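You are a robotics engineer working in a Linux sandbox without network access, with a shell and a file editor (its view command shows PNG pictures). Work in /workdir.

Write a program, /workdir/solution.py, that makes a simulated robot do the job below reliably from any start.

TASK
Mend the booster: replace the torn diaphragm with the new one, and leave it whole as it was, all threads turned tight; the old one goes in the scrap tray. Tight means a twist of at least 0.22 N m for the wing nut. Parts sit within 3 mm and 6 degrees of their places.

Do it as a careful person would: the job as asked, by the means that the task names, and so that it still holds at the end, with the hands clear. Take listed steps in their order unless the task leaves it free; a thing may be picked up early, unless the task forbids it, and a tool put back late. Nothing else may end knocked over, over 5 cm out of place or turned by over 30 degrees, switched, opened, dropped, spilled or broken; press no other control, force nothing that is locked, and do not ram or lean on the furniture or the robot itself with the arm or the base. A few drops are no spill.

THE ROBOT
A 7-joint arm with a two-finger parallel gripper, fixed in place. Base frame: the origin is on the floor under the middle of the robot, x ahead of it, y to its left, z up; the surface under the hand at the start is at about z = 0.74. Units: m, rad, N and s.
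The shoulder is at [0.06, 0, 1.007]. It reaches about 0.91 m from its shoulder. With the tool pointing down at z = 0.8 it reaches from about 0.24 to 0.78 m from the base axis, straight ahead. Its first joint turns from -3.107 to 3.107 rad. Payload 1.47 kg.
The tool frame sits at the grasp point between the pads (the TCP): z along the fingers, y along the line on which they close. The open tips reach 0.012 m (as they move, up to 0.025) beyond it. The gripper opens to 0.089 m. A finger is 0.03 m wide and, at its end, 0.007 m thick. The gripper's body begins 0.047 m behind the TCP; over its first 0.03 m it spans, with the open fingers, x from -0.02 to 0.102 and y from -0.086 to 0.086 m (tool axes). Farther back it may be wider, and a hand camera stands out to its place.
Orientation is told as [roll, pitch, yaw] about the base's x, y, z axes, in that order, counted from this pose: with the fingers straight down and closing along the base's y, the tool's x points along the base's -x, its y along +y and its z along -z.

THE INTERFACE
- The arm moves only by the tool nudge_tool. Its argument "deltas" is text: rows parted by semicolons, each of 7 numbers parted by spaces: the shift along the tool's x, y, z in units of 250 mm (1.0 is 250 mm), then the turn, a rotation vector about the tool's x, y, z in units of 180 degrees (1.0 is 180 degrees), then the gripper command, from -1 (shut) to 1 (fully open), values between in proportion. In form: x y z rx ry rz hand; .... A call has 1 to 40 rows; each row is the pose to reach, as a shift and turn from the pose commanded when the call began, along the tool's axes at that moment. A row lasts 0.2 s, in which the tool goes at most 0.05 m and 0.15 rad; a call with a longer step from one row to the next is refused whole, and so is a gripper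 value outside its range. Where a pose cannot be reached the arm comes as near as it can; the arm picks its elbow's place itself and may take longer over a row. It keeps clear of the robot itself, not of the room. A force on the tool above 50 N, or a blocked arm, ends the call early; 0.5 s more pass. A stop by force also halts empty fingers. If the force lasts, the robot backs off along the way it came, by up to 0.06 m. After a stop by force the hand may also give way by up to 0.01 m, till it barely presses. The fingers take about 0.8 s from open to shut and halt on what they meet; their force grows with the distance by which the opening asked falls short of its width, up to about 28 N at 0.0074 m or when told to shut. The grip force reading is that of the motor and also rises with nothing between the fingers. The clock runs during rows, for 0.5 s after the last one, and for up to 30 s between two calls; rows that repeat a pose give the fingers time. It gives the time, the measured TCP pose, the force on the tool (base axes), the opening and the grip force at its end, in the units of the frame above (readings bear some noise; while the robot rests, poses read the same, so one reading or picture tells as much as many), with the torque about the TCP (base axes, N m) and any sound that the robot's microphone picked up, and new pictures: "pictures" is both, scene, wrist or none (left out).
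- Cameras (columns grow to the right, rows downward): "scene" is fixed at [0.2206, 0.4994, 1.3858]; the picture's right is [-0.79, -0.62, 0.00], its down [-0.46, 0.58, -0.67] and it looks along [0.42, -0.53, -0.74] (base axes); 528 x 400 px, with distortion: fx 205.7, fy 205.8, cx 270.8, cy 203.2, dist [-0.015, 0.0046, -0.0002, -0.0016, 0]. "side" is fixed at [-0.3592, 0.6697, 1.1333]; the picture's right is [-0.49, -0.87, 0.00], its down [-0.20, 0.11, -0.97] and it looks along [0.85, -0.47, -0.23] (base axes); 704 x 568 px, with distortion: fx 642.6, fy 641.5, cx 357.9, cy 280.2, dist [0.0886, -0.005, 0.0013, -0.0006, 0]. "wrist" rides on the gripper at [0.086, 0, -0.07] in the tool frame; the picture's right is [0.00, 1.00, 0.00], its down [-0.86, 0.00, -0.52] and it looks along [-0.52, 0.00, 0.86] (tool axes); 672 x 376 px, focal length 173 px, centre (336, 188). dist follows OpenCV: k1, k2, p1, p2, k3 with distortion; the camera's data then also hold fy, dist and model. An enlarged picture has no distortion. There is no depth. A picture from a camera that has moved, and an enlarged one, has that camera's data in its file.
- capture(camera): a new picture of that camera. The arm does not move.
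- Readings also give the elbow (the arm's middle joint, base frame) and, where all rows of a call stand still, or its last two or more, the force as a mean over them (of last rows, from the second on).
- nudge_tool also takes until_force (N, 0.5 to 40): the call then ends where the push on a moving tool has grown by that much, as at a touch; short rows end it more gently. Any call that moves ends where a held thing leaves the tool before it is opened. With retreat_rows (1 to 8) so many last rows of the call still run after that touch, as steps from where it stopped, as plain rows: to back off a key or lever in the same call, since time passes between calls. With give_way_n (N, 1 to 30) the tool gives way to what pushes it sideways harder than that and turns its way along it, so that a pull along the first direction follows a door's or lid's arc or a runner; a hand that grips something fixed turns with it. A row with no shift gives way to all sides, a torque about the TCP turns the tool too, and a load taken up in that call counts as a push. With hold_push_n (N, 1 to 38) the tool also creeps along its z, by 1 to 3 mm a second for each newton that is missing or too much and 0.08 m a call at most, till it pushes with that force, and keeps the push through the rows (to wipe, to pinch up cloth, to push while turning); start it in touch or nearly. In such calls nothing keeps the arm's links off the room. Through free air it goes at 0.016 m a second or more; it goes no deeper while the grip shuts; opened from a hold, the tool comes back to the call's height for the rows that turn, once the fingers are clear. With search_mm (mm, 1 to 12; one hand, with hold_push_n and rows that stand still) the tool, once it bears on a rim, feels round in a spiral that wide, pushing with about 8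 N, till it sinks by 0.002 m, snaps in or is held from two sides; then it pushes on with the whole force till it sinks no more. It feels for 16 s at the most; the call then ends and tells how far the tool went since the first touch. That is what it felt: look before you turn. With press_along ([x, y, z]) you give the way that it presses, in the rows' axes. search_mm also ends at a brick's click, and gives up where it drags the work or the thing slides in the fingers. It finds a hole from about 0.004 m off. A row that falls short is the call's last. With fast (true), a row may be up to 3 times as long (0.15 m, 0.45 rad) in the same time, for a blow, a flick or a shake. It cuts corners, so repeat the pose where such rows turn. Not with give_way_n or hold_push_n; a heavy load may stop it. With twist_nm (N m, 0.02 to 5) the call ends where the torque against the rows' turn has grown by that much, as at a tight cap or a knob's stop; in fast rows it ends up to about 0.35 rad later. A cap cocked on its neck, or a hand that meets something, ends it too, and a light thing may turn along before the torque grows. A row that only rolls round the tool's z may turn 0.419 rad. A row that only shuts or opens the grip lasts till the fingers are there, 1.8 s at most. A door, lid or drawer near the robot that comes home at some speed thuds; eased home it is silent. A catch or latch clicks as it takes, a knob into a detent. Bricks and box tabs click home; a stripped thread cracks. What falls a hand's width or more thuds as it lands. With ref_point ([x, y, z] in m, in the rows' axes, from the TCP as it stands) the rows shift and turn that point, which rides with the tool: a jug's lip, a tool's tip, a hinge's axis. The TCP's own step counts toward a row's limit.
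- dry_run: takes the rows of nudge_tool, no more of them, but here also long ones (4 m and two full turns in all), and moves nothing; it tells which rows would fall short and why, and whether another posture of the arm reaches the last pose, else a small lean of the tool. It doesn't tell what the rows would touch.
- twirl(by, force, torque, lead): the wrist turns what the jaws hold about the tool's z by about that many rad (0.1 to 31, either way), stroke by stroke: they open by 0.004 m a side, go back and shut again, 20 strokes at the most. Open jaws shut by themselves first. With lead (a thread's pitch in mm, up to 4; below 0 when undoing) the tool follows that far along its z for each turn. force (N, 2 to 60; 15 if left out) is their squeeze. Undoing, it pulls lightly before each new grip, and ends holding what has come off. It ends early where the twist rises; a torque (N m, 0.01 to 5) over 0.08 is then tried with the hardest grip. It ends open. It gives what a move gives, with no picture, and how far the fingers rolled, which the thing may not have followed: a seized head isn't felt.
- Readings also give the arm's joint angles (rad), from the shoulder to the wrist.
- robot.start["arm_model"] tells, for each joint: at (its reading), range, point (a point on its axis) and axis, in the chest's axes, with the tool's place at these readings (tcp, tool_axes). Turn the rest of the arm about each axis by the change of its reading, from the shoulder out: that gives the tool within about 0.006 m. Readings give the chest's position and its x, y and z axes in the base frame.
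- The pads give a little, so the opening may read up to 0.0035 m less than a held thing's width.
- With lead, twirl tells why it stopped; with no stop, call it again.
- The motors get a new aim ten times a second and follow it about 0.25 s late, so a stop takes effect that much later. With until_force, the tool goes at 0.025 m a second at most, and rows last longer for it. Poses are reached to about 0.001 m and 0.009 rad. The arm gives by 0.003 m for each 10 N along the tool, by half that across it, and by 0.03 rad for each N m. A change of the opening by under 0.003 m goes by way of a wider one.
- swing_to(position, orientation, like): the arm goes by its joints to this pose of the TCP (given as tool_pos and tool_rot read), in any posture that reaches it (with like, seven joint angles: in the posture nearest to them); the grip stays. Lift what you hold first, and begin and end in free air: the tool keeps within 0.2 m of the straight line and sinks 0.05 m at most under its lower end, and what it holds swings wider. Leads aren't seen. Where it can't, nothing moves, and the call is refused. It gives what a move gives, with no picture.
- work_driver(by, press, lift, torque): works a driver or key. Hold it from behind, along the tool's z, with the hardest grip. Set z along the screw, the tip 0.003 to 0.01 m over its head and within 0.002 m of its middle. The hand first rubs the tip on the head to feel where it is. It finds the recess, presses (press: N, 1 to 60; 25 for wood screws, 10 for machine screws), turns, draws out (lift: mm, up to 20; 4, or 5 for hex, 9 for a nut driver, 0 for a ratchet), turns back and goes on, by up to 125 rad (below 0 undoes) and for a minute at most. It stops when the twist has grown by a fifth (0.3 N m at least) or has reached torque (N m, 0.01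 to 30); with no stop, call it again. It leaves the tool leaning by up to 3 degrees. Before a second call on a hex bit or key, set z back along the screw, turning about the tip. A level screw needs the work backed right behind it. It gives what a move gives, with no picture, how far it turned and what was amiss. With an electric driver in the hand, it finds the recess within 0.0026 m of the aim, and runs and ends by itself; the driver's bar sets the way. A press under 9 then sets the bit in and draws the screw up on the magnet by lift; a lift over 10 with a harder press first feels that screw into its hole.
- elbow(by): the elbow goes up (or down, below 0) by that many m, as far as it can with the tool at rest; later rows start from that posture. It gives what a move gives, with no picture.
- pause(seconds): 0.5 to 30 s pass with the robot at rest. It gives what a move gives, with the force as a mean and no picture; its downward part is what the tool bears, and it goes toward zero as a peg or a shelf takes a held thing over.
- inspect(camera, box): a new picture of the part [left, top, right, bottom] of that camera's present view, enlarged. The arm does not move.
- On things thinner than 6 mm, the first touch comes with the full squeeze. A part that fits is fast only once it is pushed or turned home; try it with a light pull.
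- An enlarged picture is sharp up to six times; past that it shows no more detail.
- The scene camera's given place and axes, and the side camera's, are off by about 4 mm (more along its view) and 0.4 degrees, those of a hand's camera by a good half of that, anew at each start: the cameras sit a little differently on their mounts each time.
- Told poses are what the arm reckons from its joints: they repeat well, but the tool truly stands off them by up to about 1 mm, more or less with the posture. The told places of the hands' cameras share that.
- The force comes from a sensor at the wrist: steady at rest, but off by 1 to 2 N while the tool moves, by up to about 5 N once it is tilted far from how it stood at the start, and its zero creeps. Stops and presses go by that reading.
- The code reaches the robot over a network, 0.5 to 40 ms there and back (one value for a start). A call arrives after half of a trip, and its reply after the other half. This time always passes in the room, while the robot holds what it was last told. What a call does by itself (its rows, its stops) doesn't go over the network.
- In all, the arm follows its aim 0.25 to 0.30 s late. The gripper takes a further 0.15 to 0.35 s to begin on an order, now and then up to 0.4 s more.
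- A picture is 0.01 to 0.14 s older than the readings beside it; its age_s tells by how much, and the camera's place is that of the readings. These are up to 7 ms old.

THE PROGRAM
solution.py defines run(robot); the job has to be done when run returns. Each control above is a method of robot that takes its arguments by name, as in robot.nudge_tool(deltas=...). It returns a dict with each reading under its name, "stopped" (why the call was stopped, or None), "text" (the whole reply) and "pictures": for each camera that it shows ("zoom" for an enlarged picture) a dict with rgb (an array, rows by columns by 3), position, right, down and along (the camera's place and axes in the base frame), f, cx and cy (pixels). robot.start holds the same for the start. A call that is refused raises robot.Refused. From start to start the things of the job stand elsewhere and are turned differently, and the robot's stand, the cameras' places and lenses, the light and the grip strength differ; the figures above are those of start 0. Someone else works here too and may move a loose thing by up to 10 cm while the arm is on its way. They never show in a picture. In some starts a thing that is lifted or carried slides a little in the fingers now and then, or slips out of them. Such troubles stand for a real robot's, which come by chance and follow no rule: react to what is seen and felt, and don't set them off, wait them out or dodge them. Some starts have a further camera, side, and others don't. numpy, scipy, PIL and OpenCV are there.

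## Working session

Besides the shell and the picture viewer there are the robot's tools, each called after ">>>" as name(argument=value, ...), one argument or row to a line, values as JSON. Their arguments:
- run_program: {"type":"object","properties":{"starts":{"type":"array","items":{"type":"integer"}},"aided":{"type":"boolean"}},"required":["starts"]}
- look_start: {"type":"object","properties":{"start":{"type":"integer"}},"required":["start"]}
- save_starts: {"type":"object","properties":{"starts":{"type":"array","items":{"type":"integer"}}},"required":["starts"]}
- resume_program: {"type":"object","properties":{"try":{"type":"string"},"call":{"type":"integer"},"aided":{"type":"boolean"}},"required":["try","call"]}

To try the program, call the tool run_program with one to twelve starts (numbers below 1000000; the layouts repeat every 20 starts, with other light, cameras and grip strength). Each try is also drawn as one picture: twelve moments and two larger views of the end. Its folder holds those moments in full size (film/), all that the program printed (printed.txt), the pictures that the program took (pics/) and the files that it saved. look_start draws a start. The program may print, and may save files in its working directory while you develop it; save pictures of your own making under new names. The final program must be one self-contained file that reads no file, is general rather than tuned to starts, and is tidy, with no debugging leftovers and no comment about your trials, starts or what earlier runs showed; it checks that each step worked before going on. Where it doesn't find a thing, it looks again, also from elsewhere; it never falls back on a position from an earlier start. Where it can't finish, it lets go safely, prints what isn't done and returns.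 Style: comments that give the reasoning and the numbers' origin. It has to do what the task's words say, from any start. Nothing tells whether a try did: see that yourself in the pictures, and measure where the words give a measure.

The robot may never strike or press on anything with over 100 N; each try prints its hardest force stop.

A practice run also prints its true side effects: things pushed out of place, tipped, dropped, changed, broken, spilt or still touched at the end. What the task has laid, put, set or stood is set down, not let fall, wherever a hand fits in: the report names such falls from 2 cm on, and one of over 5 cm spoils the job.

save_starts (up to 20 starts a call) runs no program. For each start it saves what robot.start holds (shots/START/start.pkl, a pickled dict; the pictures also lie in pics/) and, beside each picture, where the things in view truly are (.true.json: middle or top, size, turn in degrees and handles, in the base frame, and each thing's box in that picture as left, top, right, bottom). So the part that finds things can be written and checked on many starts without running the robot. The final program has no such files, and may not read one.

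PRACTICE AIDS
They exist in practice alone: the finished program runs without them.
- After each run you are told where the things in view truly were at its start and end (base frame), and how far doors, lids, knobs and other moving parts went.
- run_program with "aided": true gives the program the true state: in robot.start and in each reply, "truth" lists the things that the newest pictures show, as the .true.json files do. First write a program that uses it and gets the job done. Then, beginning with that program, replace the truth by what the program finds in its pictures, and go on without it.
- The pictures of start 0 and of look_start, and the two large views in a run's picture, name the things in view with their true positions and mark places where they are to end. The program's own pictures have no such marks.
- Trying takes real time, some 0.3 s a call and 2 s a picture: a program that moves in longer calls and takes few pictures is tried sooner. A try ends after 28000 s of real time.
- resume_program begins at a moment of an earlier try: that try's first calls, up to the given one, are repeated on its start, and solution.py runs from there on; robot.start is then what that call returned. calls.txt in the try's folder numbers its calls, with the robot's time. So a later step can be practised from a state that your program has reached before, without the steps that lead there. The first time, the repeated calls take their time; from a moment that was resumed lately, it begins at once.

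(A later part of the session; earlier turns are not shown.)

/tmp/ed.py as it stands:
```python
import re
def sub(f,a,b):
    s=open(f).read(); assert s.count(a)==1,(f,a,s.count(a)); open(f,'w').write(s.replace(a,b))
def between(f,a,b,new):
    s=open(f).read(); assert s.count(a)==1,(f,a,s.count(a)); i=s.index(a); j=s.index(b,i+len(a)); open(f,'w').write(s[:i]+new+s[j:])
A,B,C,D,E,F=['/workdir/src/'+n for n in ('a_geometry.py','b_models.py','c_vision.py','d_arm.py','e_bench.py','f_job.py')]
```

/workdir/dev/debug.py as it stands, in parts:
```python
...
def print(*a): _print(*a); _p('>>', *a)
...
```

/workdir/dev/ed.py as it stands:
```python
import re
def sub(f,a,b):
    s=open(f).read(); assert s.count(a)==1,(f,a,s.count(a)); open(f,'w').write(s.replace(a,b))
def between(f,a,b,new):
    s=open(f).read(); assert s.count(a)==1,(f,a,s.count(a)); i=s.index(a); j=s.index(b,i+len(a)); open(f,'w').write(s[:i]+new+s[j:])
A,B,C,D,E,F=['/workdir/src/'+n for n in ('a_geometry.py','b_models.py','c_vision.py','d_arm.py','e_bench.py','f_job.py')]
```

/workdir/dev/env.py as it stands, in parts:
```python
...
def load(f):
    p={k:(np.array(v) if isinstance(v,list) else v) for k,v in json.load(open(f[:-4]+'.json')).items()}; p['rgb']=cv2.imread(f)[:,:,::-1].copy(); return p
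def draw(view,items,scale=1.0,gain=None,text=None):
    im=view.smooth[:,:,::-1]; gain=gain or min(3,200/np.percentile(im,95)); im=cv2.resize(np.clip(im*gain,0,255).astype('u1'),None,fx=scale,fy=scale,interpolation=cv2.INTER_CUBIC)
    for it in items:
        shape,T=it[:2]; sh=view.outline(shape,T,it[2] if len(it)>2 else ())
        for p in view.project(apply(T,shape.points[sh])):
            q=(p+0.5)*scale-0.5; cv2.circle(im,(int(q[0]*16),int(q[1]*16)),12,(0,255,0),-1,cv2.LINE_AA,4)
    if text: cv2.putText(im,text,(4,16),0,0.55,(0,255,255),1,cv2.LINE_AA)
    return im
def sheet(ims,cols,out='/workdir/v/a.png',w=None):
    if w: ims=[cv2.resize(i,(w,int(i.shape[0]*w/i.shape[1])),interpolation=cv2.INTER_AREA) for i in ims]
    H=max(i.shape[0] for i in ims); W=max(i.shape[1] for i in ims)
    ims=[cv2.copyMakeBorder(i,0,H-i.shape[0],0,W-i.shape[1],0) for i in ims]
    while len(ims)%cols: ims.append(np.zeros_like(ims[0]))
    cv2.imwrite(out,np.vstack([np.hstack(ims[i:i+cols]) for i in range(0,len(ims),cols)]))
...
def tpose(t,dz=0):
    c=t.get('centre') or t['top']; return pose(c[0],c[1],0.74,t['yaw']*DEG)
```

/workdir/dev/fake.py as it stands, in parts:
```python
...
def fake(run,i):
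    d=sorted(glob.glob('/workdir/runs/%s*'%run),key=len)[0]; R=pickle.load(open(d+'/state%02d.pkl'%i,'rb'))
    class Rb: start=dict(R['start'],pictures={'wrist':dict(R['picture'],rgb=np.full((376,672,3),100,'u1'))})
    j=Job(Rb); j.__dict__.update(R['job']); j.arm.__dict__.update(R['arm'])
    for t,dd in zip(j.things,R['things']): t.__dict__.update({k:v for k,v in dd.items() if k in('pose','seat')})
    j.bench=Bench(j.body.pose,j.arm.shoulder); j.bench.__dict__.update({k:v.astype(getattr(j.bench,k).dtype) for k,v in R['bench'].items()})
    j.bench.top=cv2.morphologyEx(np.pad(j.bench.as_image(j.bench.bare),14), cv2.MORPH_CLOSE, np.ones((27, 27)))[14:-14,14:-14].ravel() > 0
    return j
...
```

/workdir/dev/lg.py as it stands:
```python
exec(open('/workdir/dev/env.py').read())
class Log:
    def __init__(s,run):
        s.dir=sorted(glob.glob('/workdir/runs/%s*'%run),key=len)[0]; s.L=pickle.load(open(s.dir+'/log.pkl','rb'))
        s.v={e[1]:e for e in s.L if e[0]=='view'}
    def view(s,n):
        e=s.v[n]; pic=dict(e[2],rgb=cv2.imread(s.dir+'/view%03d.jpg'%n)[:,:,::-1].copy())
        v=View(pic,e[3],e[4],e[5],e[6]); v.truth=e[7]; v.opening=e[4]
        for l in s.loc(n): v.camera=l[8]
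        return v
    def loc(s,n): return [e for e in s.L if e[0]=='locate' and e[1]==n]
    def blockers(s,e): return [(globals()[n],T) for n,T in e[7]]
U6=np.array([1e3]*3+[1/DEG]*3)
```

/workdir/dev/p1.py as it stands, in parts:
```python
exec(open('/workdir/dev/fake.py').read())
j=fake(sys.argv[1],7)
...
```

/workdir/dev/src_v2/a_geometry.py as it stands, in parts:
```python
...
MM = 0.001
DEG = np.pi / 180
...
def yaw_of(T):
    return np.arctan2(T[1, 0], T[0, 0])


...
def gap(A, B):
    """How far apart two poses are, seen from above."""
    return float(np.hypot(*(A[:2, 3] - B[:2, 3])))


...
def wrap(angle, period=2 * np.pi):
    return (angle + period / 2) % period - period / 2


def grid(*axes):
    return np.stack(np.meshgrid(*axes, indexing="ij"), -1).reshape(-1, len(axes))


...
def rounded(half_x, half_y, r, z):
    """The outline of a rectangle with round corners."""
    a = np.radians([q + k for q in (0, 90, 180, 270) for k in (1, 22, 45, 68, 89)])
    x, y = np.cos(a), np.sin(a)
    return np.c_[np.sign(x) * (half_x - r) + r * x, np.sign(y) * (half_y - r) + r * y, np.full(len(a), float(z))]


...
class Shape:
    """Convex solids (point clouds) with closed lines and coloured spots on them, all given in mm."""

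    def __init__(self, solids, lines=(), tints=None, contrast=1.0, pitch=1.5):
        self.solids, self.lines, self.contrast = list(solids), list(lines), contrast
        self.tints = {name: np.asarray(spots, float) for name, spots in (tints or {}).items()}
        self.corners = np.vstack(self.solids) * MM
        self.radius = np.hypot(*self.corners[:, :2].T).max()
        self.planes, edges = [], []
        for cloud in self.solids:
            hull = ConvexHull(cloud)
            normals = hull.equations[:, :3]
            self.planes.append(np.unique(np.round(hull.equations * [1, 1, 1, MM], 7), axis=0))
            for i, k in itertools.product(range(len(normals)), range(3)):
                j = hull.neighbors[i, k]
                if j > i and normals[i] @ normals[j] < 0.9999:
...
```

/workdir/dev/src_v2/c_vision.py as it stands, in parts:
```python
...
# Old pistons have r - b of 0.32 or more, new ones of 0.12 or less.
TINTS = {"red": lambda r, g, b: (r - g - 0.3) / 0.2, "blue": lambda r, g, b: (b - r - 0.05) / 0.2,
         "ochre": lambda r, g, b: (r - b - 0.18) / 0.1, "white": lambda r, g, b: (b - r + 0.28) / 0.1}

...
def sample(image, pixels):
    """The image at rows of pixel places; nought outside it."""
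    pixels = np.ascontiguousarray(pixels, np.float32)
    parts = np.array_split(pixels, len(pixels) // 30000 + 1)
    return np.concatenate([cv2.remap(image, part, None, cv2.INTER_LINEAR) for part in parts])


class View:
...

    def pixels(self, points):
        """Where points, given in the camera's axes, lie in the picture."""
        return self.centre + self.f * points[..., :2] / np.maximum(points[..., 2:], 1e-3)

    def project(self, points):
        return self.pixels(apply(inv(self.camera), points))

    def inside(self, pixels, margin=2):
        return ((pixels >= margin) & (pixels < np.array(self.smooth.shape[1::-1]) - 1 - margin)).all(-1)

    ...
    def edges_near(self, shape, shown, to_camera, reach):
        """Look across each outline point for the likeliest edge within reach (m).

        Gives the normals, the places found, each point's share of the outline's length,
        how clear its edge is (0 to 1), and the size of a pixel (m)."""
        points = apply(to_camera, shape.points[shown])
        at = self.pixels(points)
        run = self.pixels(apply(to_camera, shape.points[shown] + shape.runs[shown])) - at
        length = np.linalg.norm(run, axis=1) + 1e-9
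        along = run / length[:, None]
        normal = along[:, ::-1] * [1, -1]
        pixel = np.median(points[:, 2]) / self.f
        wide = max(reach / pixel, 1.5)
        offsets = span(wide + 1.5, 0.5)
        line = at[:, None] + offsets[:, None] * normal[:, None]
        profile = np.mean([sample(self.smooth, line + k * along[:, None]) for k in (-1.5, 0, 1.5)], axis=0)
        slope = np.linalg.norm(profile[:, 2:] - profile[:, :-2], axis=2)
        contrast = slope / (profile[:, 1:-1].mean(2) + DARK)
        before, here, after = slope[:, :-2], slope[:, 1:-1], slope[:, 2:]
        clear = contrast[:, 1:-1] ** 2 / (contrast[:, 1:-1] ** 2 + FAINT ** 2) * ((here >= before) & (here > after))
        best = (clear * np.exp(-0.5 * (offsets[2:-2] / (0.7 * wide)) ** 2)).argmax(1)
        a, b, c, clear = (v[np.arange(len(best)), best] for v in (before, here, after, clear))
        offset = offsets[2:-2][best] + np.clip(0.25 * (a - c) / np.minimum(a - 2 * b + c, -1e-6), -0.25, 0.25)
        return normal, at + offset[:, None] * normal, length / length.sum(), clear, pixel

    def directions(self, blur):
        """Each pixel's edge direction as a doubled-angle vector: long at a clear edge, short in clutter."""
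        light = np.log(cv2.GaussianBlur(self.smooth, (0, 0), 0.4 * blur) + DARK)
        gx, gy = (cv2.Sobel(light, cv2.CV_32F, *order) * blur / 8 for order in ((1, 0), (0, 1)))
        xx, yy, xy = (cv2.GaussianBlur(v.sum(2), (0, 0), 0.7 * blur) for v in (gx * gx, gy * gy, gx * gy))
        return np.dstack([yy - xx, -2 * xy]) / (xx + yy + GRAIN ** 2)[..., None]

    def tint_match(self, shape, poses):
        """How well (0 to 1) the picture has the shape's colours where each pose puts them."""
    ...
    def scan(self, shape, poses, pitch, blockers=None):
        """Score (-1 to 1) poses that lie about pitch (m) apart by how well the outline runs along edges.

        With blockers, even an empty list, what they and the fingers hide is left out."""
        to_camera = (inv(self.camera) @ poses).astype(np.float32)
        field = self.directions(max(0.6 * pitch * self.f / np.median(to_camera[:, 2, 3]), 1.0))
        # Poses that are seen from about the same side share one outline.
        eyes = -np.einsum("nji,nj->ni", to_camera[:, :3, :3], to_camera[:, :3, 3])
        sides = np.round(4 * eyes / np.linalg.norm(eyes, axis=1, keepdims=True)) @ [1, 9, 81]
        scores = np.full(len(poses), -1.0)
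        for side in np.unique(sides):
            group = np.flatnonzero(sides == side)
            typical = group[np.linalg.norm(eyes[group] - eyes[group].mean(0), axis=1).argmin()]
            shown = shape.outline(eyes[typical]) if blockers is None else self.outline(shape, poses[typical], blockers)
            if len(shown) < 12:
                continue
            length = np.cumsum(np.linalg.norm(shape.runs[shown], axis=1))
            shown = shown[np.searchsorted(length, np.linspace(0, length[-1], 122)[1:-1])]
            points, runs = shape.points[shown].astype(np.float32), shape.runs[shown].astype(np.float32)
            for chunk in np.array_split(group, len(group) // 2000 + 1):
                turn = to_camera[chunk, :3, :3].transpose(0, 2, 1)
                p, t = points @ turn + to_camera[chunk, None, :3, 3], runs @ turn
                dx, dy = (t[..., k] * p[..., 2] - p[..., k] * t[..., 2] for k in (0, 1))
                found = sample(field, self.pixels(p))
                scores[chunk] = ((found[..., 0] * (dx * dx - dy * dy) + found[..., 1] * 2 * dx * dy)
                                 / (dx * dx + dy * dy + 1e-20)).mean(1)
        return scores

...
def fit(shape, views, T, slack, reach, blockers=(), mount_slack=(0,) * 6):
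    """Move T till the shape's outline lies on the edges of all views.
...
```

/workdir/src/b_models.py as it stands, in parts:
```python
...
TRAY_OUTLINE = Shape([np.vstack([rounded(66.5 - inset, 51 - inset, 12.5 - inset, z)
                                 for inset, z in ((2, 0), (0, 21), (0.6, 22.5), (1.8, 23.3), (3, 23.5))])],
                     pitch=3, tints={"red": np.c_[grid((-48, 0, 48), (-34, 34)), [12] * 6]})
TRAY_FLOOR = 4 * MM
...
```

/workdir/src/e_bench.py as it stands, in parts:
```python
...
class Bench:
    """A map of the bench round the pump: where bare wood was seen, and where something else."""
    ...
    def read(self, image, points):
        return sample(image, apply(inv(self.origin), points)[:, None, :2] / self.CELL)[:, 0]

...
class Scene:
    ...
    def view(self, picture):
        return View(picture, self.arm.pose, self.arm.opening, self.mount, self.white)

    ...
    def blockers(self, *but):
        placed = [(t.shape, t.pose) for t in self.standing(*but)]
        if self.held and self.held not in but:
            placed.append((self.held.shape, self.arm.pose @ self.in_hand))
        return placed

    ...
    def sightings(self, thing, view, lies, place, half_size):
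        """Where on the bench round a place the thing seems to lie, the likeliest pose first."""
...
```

```bash
cd /workdir; cat dev/env.py dev/fake.py; ls runs | tr '\n' ' '; head -40 runs/022_start39/log.txt; python3 - <<'EOF'
import pickle
L=pickle.load(open('/workdir/runs/022_start39/log.pkl','rb'))
for t in L[0][7]: print(t)
EOF
```

```text
import sys,json,glob,os,pickle,time
for _f in sorted(glob.glob('/workdir/src/*.py')): exec(compile(open(_f).read(),_f,'exec'))
np.set_printoptions(suppress=True,precision=4,linewidth=200)
def load(f):
    p={k:(np.array(v) if isinstance(v,list) else v) for k,v in json.load(open(f[:-4]+'.json')).items()}; p['rgb']=cv2.imread(f)[:,:,::-1].copy(); return p
def draw(view,items,scale=1.0,gain=None,text=None):
    im=view.smooth[:,:,::-1]; gain=gain or min(3,200/np.percentile(im,95)); im=cv2.resize(np.clip(im*gain,0,255).astype('u1'),None,fx=scale,fy=scale,interpolation=cv2.INTER_CUBIC)
    for it in items:
        shape,T=it[:2]; sh=view.outline(shape,T,it[2] if len(it)>2 else ())
        for p in view.project(apply(T,shape.points[sh])):
            q=(p+0.5)*scale-0.5; cv2.circle(im,(int(q[0]*16),int(q[1]*16)),12,(0,255,0),-1,cv2.LINE_AA,4)
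    if text: cv2.putText(im,text,(4,16),0,0.55,(0,255,255),1,cv2.LINE_AA)
    return im
def sheet(ims,cols,out='/workdir/v/a.png',w=None):
    if w: ims=[cv2.resize(i,(w,int(i.shape[0]*w/i.shape[1])),interpolation=cv2.INTER_AREA) for i in ims]
    H=max(i.shape[0] for i in ims); W=max(i.shape[1] for i in ims)
    ims=[cv2.copyMakeBorder(i,0,H-i.shape[0],0,W-i.shape[1],0) for i in ims]
    while len(ims)%cols: ims.append(np.zeros_like(ims[0]))
    cv2.imwrite(out,np.vstack([np.hstack(ims[i:i+cols]) for i in range(0,len(ims),cols)]))
CAM0=FLIP@np.array([[0, -0.8561, -0.5168, 0.0857], [1, 0, 0, 0], [0, -0.5168, 0.8561, -0.0705], [0, 0, 0, 1]])
def campose(p):
    T=np.eye(4); T[:3,:3]=Rotation.from_matrix(np.c_[p['right'],p['down'],p['along']]).as_matrix(); T[:3,3]=p['position']; return T
def oldview(f,M=np.eye(4),opening=0.0888,off=(0.0002,0.001,0)):
    p=load(f); T=campose(p); T[:3,3]-=off
    return View(p,T@inv(CAM0),opening,CAM0@M,np.array([1.05,1,0.97]))
def shot(s):
    st=pickle.load(open('/workdir/shots/%d/start.pkl'%s,'rb')); th={}
    for f in glob.glob('/workdir/shots/%d/pics/*.true.json'%s):
        for t in json.load(open(f))['things']: th[t['name']]=t
    return st,th
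def tpose(t,dz=0):
    c=t.get('centre') or t['top']; return pose(c[0],c[1],0.74,t['yaw']*DEG)
exec(open('/workdir/dev/lg.py').read())
def fake(run,i):
    d=sorted(glob.glob('/workdir/runs/%s*'%run),key=len)[0]; R=pickle.load(open(d+'/state%02d.pkl'%i,'rb'))
    class Rb: start=dict(R['start'],pictures={'wrist':dict(R['picture'],rgb=np.full((376,672,3),100,'u1'))})
    j=Job(Rb); j.__dict__.update(R['job']); j.arm.__dict__.update(R['arm'])
    for t,dd in zip(j.things,R['things']): t.__dict__.update({k:v for k,v in dd.items() if k in('pose','seat')})
    j.bench=Bench(j.body.pose,j.arm.shoulder); j.bench.__dict__.update({k:v.astype(getattr(j.bench,k).dtype) for k,v in R['bench'].items()})
    j.bench.top=cv2.morphologyEx(np.pad(j.bench.as_image(j.bench.bare),14), cv2.MORPH_CLOSE, np.ones((27, 27)))[14:-14,14:-14].ravel() > 0
    return j
def rel(j,T):
    T=inv(j.body.pose)@T; return '(%.0f %.0f %.1f y%.0f t%.0f)'%(*T[:3,3]*1e3,yaw_of(level(T))/DEG,tilt_of(T)/DEG)
002_start0 003_start0 004_start0 005_start0 006_start0 007_start0 008_start0 009_start0 010_start0 011_start0 012_start0 013_start1 013_start10 013_start13 013_start3 014_start11 014_start12 014_start13 014_start14 014_start15 014_start2 014_start4 014_start5 014_start6 014_start7 014_start8 014_start9 015_start13 015_start16 015_start17 015_start18 015_start19 015_start2 015_start20 015_start21 015_start22 015_start23 015_start5 015_start9 016_start21 017_start21 018_start24 018_start25 018_start26 018_start27 018_start28 018_start29 018_start30 018_start31 018_start32 018_start33 018_start34 018_start35 019_start25 020_start25 021_start27 022_start25 022_start27 022_start36 022_start37 022_start38 022_start39 022_start40 022_start41 022_start42 022_start43 022_start44 022_start45    0.0 c0   == step 0
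   0.0 c0   survey 
   0.0 c0       locate v1 WHOLE_PUMP (499.8 362.2 740.0 y-44.5 t0.0) q0.64 moved [-4.51 -1.39  0.    0.    0.    0.5 ]
   6.8 c2         locate v2 WHOLE_PUMP (4.7 4.0 -7.4 y-0.1 t0.0) q0.56 moved [ 4.74  4.02 -7.42  0.    0.   -0.13]
  10.7 c5         locate v4 WHOLE_PUMP (0.9 4.1 -5.1 y-0.3 t0.0) q0.55 moved [ 0.89  4.13 -5.09  0.    0.   -0.3 ]
  14.6 c8         locate v6 WHOLE_PUMP (1.3 7.0 -5.8 y-0.3 t0.0) q0.64 moved [ 1.26  6.98 -5.75  0.    0.   -0.3 ]
  18.5 c10        locate v7 WHOLE_PUMP (0.6 6.7 -7.1 y-0.2 t0.0) q0.60 moved [ 0.65  6.7  -7.1   0.    0.   -0.23]
  26.2 c13      touch_down 0.9099 -> True (0.2 -0.2 176.2 y-90.0 t0.3) F[ 0.1 -0.2  0.9] Tz0.00 w0.0 j7 -0.24 el 0.04
  27.3 c14    calibrate (499.8 362.2 740.0 y-44.5 t0.0) ->  pump [505.48 364.13 739.63   0.     0.   -45.14] mount [ 0.87  2.12 -5.49  3.    1.97  5.87]
  27.3 c14      locate v3 TRAY_OUTLINE (124.1 0.9 0.0 y96.1 t0.0) q0.57 moved [0.87 3.9  0.   0.   0.   6.11]
  27.3 c14      locate v5 TRAY_OUTLINE (124.8 2.9 0.0 y96.6 t0.0) q0.63 moved [-5.06  3.16  0.    0.    0.    6.56]
  27.3 c14      locate v5 TRAY_OUTLINE (94.6 11.8 0.0 y7.2 t0.0) q0.58 moved [6.59 3.8  0.   0.   0.   7.24]
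  27.3 c14      locate v8 TRAY_OUTLINE (129.4 4.2 0.0 y96.4 t0.0) q0.81 moved [ 4.24 -9.41  0.    0.    0.    6.44]
  27.3 c14      locate v8 TRAY_OUTLINE (143.4 18.3 0.0 y6.5 t0.0) q0.66 moved [-7.73  4.44  0.    0.    0.   -8.54]
  27.3 c14      locate v8 TRAY_OUTLINE (146.2 -5.5 0.0 y6.7 t0.0) q0.61 moved [-5.83 10.45  0.    0.    0.    6.74]
  27.3 c14      locate v8 TRAY_OUTLINE (131.0 15.5 0.0 y96.6 t0.0) q0.64 moved [-16.45 -10.95   0.     0.     0.     6.64]
  27.3 c14      locate v3 NEW_DIAPHRAGM (-149.1 -98.2 0.0 y56.9 t0.0) q0.90 moved [-1.08  0.4   0.    0.    0.   -3.12]
  27.3 c14      locate v5 NEW_DIAPHRAGM (-149.5 -96.2 0.0 y57.6 t0.0) q0.85 moved [ 0.46  1.78  0.    0.    0.   -2.35]
  27.3 c14      locate v5 NEW_DIAPHRAGM (324.4 -223.8 0.0 y29.8 t0.0) q0.57 moved [-0.13 -1.67  0.    0.    0.   -0.19]
  27.3 c14      locate v8 NEW_DIAPHRAGM (-146.4 -96.3 0.0 y57.5 t0.0) q0.88 moved [ 1.92 -0.97  0.    0.    0.   -2.49]
  27.3 c14      locate v8 NEW_DIAPHRAGM (11.8 -0.5 0.0 y29.4 t0.0) q0.52 moved [-0.19 -0.53  0.    0.    0.   -0.61]
  27.3 c14  == step 1
  27.3 c14  take_off first wing nut
  27.3 c14    find first wing nut
  35.2 c16        locate v9 NUT (-36.9 -0.3 146.0 y0.8 t0.0) q0.83 moved [-0.92 -0.26  0.    0.    0.    0.79]
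  35.2 c16    pick_up first wing nut
  35.2 c16      best_grasp first wing nut ->  [  0.     0.    27.46   0.     0.   180.  ] w34 True
  39.4 c19      settle (-36.9 -0.3 200.3 y-179.2 t0.0) ->  (-36.7 -0.4 200.1 y-179.2 t0.2) F[ 0.1 -0.3  0.1] Tz0.00 w34.4 j7 1.34 el 0.06
  39.4 c20        locate v10 NUT (-37.5 -0.1 146.0 y1.0 t0.0) q0.74 moved [-0.59  0.15  0.    0.    0.    0.16]
  41.4 c21      glide 0.9131 -> True (-36.7 -0.8 172.9 y-179.2 t0.2) F[ 0.1 -0.4  0.1] Tz0.01 w34.4 j7 1.32 el 0.06
  42.9 c22      shut_on first wing nut ->  (-36.8 -0.2 173.2 y-179.2 t0.2) F[1.3 0.9 0.1] Tz0.01 w14.8 j7 1.32 el 0.06
  42.9 c22      unscrew first wing nut
  45.1 c23        turn_nut first wing nut 3.0942 ->  (-36.0 -0.2 173.7 y-1.7 t0.3) F[ 4.5 -0.9 -0.1] Tz-0.03 w14.4 j7 -1.62 el 0.01
  52.7 c25        turn_nut first wing nut 3.1400 ->  (-35.7 -0.1 173.8 y-2.1 t0.0) F[ 0.7 -0.3 -0.1] Tz0.01 w14.4 j7 -1.60 el 0.01
  59.6 c27        turn_nut first wing nut 3.1416 ->  (-36.4 -0.2 175.2 y-1.8 t0.0) F[ 0.3 -0.3 -0.2] Tz0.01 w14.4 j7 -1.60 el 0.01
  67.5 c29        turn_nut first wing nut 3.1416 ->  (-36.4 -0.2 174.8 y-2.1 t0.2) F[ 0.3 -0.4 -0.1] Tz0.03 w14.4 j7 -1.61 el 0.01
  75.2 c31        turn_nut first wing nut 3.1416 ->  (-36.0 -0.0 176.8 y-1.8 t0.1) F[ 0.5 -0.5  2.6] Tz0.00 w14.1 j7 -1.61 el 0.01
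  82.3 c33        turn_nut first wing nut 3.1416 ->  (-36.2 -0.0 176.3 y-1.8 t0.0) F[ 0.5 -0.5  0.1] Tz-0.01 w14.4 j7 -1.61 el 0.01
  89.2 c35        turn_nut first wing nut 3.1416 ->  (-36.1 -0.0 176.6 y-2.1 t0.2) F[ 0.3 -0.4  0. ] Tz-0.02 w14.4 j7 -1.61 el 0.01
  96.2 c37        turn_nut first wing nut 3.1416 ->  (-36.0 0.1 177.6 y-1.8 t0.1) F[ 0.6 -0.7  0.3] Tz0.00 w14.1 j7 -1.61 el 0.01Traceback (most recent call last):
  File "<stdin>", line 3, in <module>
TypeError: 'NoneType' object is not iterable
```

```bash
cd /workdir; export OMP_NUM_THREADS=1; cat > /tmp/t.py <<'EOF'
exec(open('/workdir/dev/fake.py').read())
runs=sorted(os.path.basename(d) for d in glob.glob('/workdir/runs/018_*')+glob.glob('/workdir/runs/022_*'))
ims=[]
for r in runs[:24:3]+['022_start39']:
    g=Log(r); n=[k for k in sorted(g.v) if g.v[k][2]['f']<200][3]; v=g.view(n)
    tr=[t for e in g.v.values() if e[7] for t in e[7] if 'tray' in t['name']][0]
    T=tpose(tr); 
    c=v.project(T[None,:3,3])[0].astype(int)
    im=draw(v,[(TRAY_OUTLINE,T)],scale=3)
    im=cv2.getRectSubPix(im,(440,400),(float(c[0]*3),float(c[1]*3)))
    cv2.putText(im,r,(4,16),0,0.55,(0,255,255),1,cv2.LINE_AA)
    ims.append(im)
print(tr)
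sheet(ims,3)
EOF
python3 /tmp/t.py
```

```text
{'name': 'scrap tray', 'centre': [0.598, 0.277, 0.752], 'size': [0.13, 0.1, 0.024], 'yaw': 52.0, 'tilt': 0, 'foot_top_z': [0.74, 0.764]}
```

View /workdir/v/a.png

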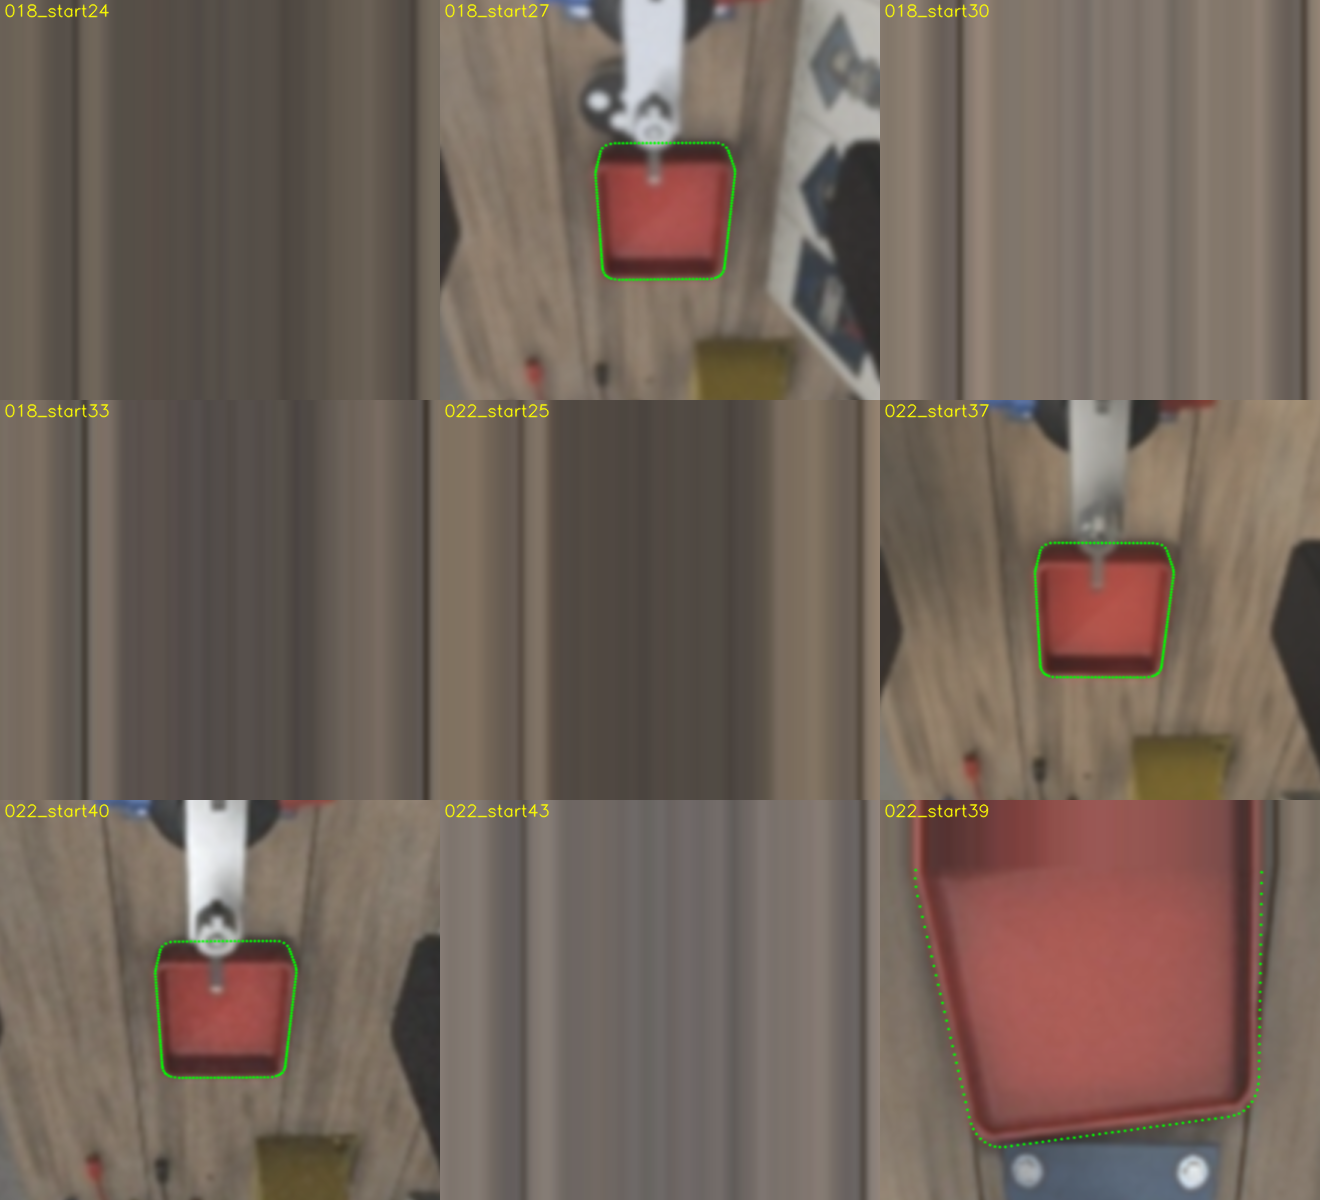

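```bash
cd /workdir; export OMP_NUM_THREADS=1; cat > /tmp/e.py <<'EOF'
exec(open('/workdir/dev/ed.py').read())
sub(B, '''                     pitch=3, tints={"red": np.c_[grid((-48, 0, 48), (-34, 34)), [12] * 6]})''',
'''                     pitch=3, tints={"red": rounded(60, 45, 30, 16), "not red": rounded(78, 62, 45, 12)})''')
sub(C, '''TINTS = {"red": lambda r, g, b: (r - g - 0.3) / 0.2, "blue": lambda r, g, b: (b - r - 0.05) / 0.2,
         "ochre"''', '''TINTS = {"red": lambda r, g, b: (r - g - 0.3) / 0.2, "not red": lambda r, g, b: (g - r + 0.5) / 0.2,
         "blue": lambda r, g, b: (b - r - 0.05) / 0.2,
         "ochre"''')
EOF
python3 /tmp/e.py; cat > /tmp/t.py <<'EOF'
exec(open('/workdir/dev/fake.py').read())
runs=sorted(os.path.basename(d) for d in glob.glob('/workdir/runs/018_*')+glob.glob('/workdir/runs/022_*'))
for r in runs[int(sys.argv[1])::2]:
    g=Log(r); j=fake(r,1); ns=[k for k in sorted(g.v) if g.v[k][2]['f']<200 and 1<k<9]; views=[g.view(n) for n in ns]
    for v in views: v.camera=v.hand@j.mount
    j.bench=Bench(j.body.pose,j.arm.shoulder); old=[j.tray.pose,j.new.pose]; j.tray.pose=j.new.pose=None
    out=r
    for thing,nm,o in ((j.tray,'scrap tray',old[0]),(j.new,'diaphragm',old[1])):
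        tr=[t for e in g.v.values() if e[7] for t in e[7] if nm==t['name']][0]; TT=tpose(tr)
        t0=time.time()
        found=[fit(thing.look, views, T, [4 * MM, 4 * MM, 0, 0, 0, 4 * DEG], 3 * MM, j.blockers(thing)) for view in views for T,_ in j.sightings(thing,view,thing.lies[:1],j.body.pose,(0.4,0.25))]
        found.sort(key=score,reverse=True); thing.pose=found[0][0]
        bad=[f for f in found if gap(f[0],TT)>0.008 or (thing is j.tray and abs(wrap(yaw_of(f[0])-yaw_of(TT),np.pi))>0.1)]
        tint=lambda T: np.array([v.tint_match(thing.look,T[None])[0] for v in views]).round(2)
        out+=' | old %.0f new %.1f q%.2f %s bad %s %.0fs'%(gap(o,TT)*1e3,gap(found[0][0],TT)*1e3,found[0][1],tint(found[0][0]),'%.2f@%.0f %s'%(bad[0][1],gap(bad[0][0],TT)*1e3,tint(bad[0][0])) if bad else '-',time.time()-t0)
    print(out,flush=True)
EOF
(python3 /tmp/t.py 0 > /tmp/o0 & python3 /tmp/t.py 1 > /tmp/o1; wait); cat /tmp/o0 /tmp/o1
```

```text
018_start24 | old 0 new 0.9 q0.57 [0.79 0.84 0.  ] bad 0.47@20 [0.59 0.58 0.  ] 2s | old 1 new 0.6 q0.86 [1.   0.97 1.  ] bad 0.40@13 [0.93 0.28 0.86] 2s
018_start26 | old 1 new 2.4 q0.61 [0.7  0.73 0.  ] bad 0.45@23 [0.56 0.57 0.  ] 2s | old 0 new 0.4 q0.85 [0. 1. 1.] bad 0.38@13 [0.   1.   0.78] 2s
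018_start28 | old 3 new 1.5 q0.49 [0.84 0.88 0.  ] bad 0.41@22 [0.68 0.69 0.  ] 2s | old 1 new 0.4 q0.82 [1. 1. 1.] bad 0.44@13 [1.   0.85 1.  ] 2s
018_start30 | old 30 new 1.0 q0.59 [0.75 0.71 0.  ] bad 0.43@23 [0.7 0.7 0. ] 2s | old 2 new 1.5 q0.76 [0. 1. 1.] bad 0.40@14 [0. 1. 1.] 2s
018_start32 | old 2 new 1.3 q0.62 [0.77 0.65 0.  ] bad 0.44@22 [0.59 0.52 0.  ] 2s | old 0 new 0.5 q0.85 [1. 1. 1.] bad 0.45@13 [1.   0.81 1.  ] 2s
018_start34 | old 5 new 20.9 q0.41 [0.69 0.7  0.  ] bad 0.41@21 [0.69 0.7  0.  ] 2s | old 1 new 1.2 q0.82 [1.   0.93 1.  ] bad 0.44@14 [1.   0.07 0.93] 2s
022_start25 | old 2 new 2.5 q0.60 [0.78 0.72 0.  ] bad 0.40@23 [0.69 0.7  0.  ] 2s | old 0 new 0.7 q0.79 [1. 1. 1.] bad 0.40@13 [1.   0.82 1.  ] 2s
022_start36 | old 2 new 4.1 q0.64 [0.   0.72 0.8 ] bad 0.46@21 [0.   0.59 0.59] 2s | old 2 new 1.8 q0.79 [1.   0.98 0.  ] bad 0.49@13 [0.84 0.88 0.  ] 2s
022_start38 | old 1 new 3.6 q0.61 [0.74 0.72 0.  ] bad 0.40@21 [0.6 0.6 0. ] 2s | old 2 new 1.1 q0.74 [1. 1. 1.] bad 0.37@12 [0.9 1.  1. ] 2s
022_start40 | old 1 new 0.7 q0.65 [0.   0.82 0.85] bad 0.46@22 [0.   0.69 0.7 ] 2s | old 1 new 0.4 q0.87 [1. 1. 1.] bad 0.49@428 [0.   0.68 0.  ] 2s
022_start42 | old 1 new 2.1 q0.68 [0.   0.76 0.76] bad 0.45@22 [0.  0.7 0.7] 2s | old 0 new 0.6 q0.86 [1. 1. 0.] bad 0.45@12 [1. 1. 0.] 2s
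022_start44 | old 1 new 2.0 q0.43 [0.73 0.72 0.  ] bad 0.41@21 [0.7 0.7 0. ] 2s | old 0 new 0.3 q0.85 [1. 1. 1.] bad 0.45@13 [0.91 0.82 1.  ] 2s
018_start25 | old 2 new 2.9 q0.61 [0.75 0.8  0.  ] bad 0.47@16 [0.62 0.64 0.  ] 2s | old 1 new 0.1 q0.76 [1. 1. 1.] bad 0.40@13 [0.94 0.79 0.88] 2s
018_start27 | old 3 new 4.3 q0.66 [0.2  0.75 0.74] bad 0.41@21 [0.  0.7 0.7] 2s | old 0 new 0.4 q0.79 [1. 1. 1.] bad 0.38@13 [1.   0.84 0.46] 2s
018_start29 | old 1 new 2.1 q0.62 [0.72 0.74 0.  ] bad 0.42@20 [0.71 0.7  0.  ] 2s | old 2 new 0.9 q0.82 [1. 1. 1.] bad 0.39@12 [1.   0.96 1.  ] 2s
018_start31 | old 1 new 1.3 q0.67 [0.   0.84 0.84] bad 0.48@21 [0.   0.6  0.62] 2s | old 0 new 0.3 q0.85 [1. 1. 1.] bad 0.46@13 [1.   0.62 1.  ] 2s
018_start33 | old 2 new 1.5 q0.72 [0.73 0.75 0.  ] bad 0.50@19 [0.72 0.7  0.  ] 1s | old 1 new 1.1 q0.88 [0.17 1.   1.  ] bad 0.43@12 [0.12 0.97 1.  ] 2s
018_start35 | old 4 new 5.7 q0.70 [0.   0.76 0.77] bad 0.39@21 [0.   0.69 0.69] 2s | old 1 new 0.7 q0.75 [1. 1. 1.] bad 0.33@12 [1. 1. 1.] 2s
022_start27 | old 1 new 4.6 q0.64 [0.2  0.76 0.75] bad 0.39@20 [0.   0.7  0.72] 2s | old 1 new 0.4 q0.82 [1. 1. 1.] bad 0.39@13 [1.   0.8  0.49] 2s
022_start37 | old 2 new 13.7 q0.57 [0.   0.47 0.57] bad 0.57@14 [0.   0.47 0.57] 2s | old 2 new 1.4 q0.84 [1. 1. 1.] bad 0.43@12 [0.87 1.   0.92] 2s
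022_start39 | old 2 new 2.7 q0.57 [0.89 0.82 0.73] bad 0.44@21 [0.45 0.56 0.47] 2s | old 1 new 1.3 q0.67 [1. 1. 1.] bad 0.48@485 [0.   0.78 0.  ] 2s
022_start41 | old 3 new 2.8 q0.66 [0.   0.79 0.87] bad 0.47@20 [0.  0.7 0.7] 2s | old 1 new 0.8 q0.88 [1. 1. 1.] bad 0.48@13 [0.96 0.31 0.97] 2s
022_start43 | old 1 new 1.0 q0.61 [0.78 0.85 0.  ] bad 0.38@22 [0.7 0.7 0. ] 2s | old 1 new 1.0 q0.81 [1. 1. 1.] bad 0.40@12 [1.   0.86 1.  ] 2s
022_start45 | old 5 new 2.5 q0.67 [0.89 0.7  0.  ] bad 0.39@20 [0.69 0.7  0.  ] 1s | old 0 new 0.3 q0.64 [1.   0.97 1.  ] bad 0.35@12 [0.83 0.7  0.89] 2s
```

```bash
cd /workdir; export OMP_NUM_THREADS=1; cat > /tmp/e.py <<'EOF'
exec(open('/workdir/dev/ed.py').read())
sub(B, '''                     pitch=3, tints={"red": rounded(60, 45, 30, 16), "not red": rounded(78, 62, 45, 12)})''',
'''                     pitch=3, tints={"red": np.c_[grid((-48, 0, 48), (-34, 34)), [12] * 6]}, paint="red")''')
sub(C, '''TINTS = {"red": lambda r, g, b: (r - g - 0.3) / 0.2, "not red": lambda r, g, b: (g - r + 0.5) / 0.2,
         "blue": lambda r, g, b: (b - r - 0.05) / 0.2,
         "ochre"''', '''TINTS = {"red": lambda r, g, b: (r - g - 0.3) / 0.2, "blue": lambda r, g, b: (b - r - 0.05) / 0.2,
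         "ochre"''')
sub(A, '''    """Convex solids (point clouds) with closed lines and coloured spots on them, all given in mm."""

    def __init__(self, solids, lines=(), tints=None, contrast=1.0, pitch=1.5):
        self.solids, self.lines, self.contrast = list(solids), list(lines), contrast
''', '''    """Convex solids (point clouds) with closed lines and coloured spots on them, all given in mm.

    contrast: how much brighter its "light" spots are than its "dark" ones. paint: its colour, if it has but one."""

    def __init__(self, solids, lines=(), tints=None, contrast=1.0, paint=None, pitch=1.5):
        self.solids, self.lines, self.contrast, self.paint = list(solids), list(lines), contrast, paint
''')
sub(C, '''    def pixels(self, points):''', '''    def image_for(self, shape):
        """The picture; for a thing of one colour only where that colour is, which leaves out folds and shadows."""
        if shape.paint is None:
            return self.smooth
        tint = TINTS[shape.paint](*np.log(self.smooth + 5).transpose(2, 0, 1))
        return cv2.merge([100 + 100 * np.clip(tint, 0, 1)] * 3)

    def pixels(self, points):''')
sub(C, '''        profile = np.mean([sample(self.smooth, line + k * along[:, None]) for k in (-1.5, 0, 1.5)], axis=0)
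''', '''        image = self.image_for(shape)
        profile = np.mean([sample(image, line + k * along[:, None]) for k in (-1.5, 0, 1.5)], axis=0)
''')
sub(C, 'def directions(self, blur):', 'def directions(self, shape, blur):')
sub(C, 'cv2.GaussianBlur(self.smooth, (0, 0), 0.4 * blur)', 'cv2.GaussianBlur(self.image_for(shape), (0, 0), 0.4 * blur)')
sub(C, 'field = self.directions(max(', 'field = self.directions(shape, max(')
EOF
python3 /tmp/e.py; (python3 /tmp/t.py 0 > /tmp/o0 & python3 /tmp/t.py 1 > /tmp/o1; wait); cat /tmp/o0 /tmp/o1 | cut -d'|' -f1,2
```

```text
018_start24 | old 0 new 0.5 q0.52 [1.   0.98 0.  ] bad 0.43@9 [1.   0.96 0.  ] 1s 
018_start26 | old 1 new 1.3 q0.68 [1. 1. 0.] bad 0.53@9 [1. 1. 0.] 1s 
018_start28 | old 3 new 0.3 q0.45 [0.98 0.99 0.  ] bad 0.43@16 [1. 1. 0.] 1s 
018_start30 | old 30 new 1.2 q0.59 [0.99 0.97 0.  ] bad 0.38@17 [1. 1. 0.] 1s 
018_start32 | old 2 new 17.8 q0.41 [0.67 0.67 0.  ] bad 0.41@18 [0.67 0.67 0.  ] 1s 
018_start34 | old 5 new 7.1 q0.53 [1. 1. 0.] bad 0.40@17 [1. 1. 0.] 1s 
022_start25 | old 2 new 1.8 q0.65 [1.   0.99 0.  ] bad 0.27@27 [0.67 0.67 0.  ] 1s 
022_start36 | old 2 new 2.8 q0.38 [0. 1. 1.] bad 0.24@20 [0.   0.8  0.82] 1s 
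022_start38 | old 1 new 0.5 q0.66 [1. 1. 0.] bad 0.55@9 [0.99 1.   0.  ] 1s 
022_start40 | old 1 new 0.5 q0.56 [0.   0.97 0.96] bad 0.55@11 [0.   0.86 1.  ] 1s 
022_start42 | old 1 new 1.5 q0.62 [0. 1. 1.] bad 0.24@17 [0.   0.9  0.94] 1s 
022_start44 | old 1 new 0.9 q0.62 [1.   0.99 0.  ] bad 0.26@17 [0.94 0.94 0.  ] 1s 
018_start25 | old 2 new 0.7 q0.67 [1.   0.99 0.  ] bad 0.59@8 [1.   0.98 0.  ] 1s 
018_start27 | old 3 new 1.1 q0.40 [0. 1. 1.] bad 0.23@27 [0.   0.67 0.67] 2s 
018_start29 | old 1 new 0.5 q0.67 [1. 1. 0.] bad 0.28@16 [0.97 1.   0.  ] 1s 
018_start31 | old 1 new 1.8 q0.49 [0.   0.95 0.98] bad 0.40@17 [0.   0.67 0.58] 1s 
018_start33 | old 2 new 0.9 q0.64 [0.98 0.99 0.  ] bad 0.25@23 [0.67 0.67 0.  ] 1s 
018_start35 | old 4 new 2.9 q0.61 [0.   0.99 1.  ] bad 0.30@19 [0.   0.78 0.79] 1s 
022_start27 | old 1 new 1.1 q0.39 [0. 1. 1.] bad 0.24@18 [0.07 0.81 0.85] 2s 
022_start37 | old 2 new 5.2 q0.65 [0.   0.71 1.  ] bad 0.42@20 [0.   0.67 0.67] 1s 
022_start39 | old 2 new 1.8 q0.44 [0.59 0.79 0.91] bad 0.41@21 [0.5  0.66 0.64] 2s 
022_start41 | old 3 new 2.6 q0.53 [0.   0.99 0.95] bad 0.26@25 [0.   0.67 0.67] 1s 
022_start43 | old 1 new 0.9 q0.61 [1.   0.97 0.  ] bad 0.51@9 [1.   0.99 0.  ] 1s 
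022_start45 | old 5 new 2.6 q0.32 [1. 1. 0.] bad 0.24@14 [1. 1. 0.] 1s 
```

```bash
cd /workdir; export OMP_NUM_THREADS=1; cat > /tmp/t2.py <<'EOF'
exec(open('/workdir/dev/fake.py').read())
ims=[]
for r in ['018_start32','018_start34','022_start45','022_start36']:
    g=Log(r); j=fake(r,1); ns=[k for k in sorted(g.v) if g.v[k][2]['f']<200 and 1<k<9]; views=[g.view(n) for n in ns]
    for v in views: v.camera=v.hand@j.mount
    tr=[t for e in g.v.values() if e[7] for t in e[7] if 'tray' in t['name']][0]; T=tpose(tr)
    for v in views:
        c=v.project(T[None,:3,3])[0].astype(int)
        if not v.inside(c): continue
        for k in (0,1):
            if k:
                R,G,B_=np.log(v.smooth+5).transpose(2,0,1); v.smooth=cv2.merge([np.clip((R-G)*250,0,255)]*3)
            im=draw(v,[(TRAY_OUTLINE,T)],scale=4,gain=1 if k else None)
            im=cv2.getRectSubPix(im,(360,340),(float(c[0]*4),float(c[1]*4)))
            cv2.putText(im,r,(4,16),0,0.55,(0,255,255),1,cv2.LINE_AA)
            ims.append(im)
sheet(ims,4)
EOF
python3 /tmp/t2.py
```

```text
(no output)
```

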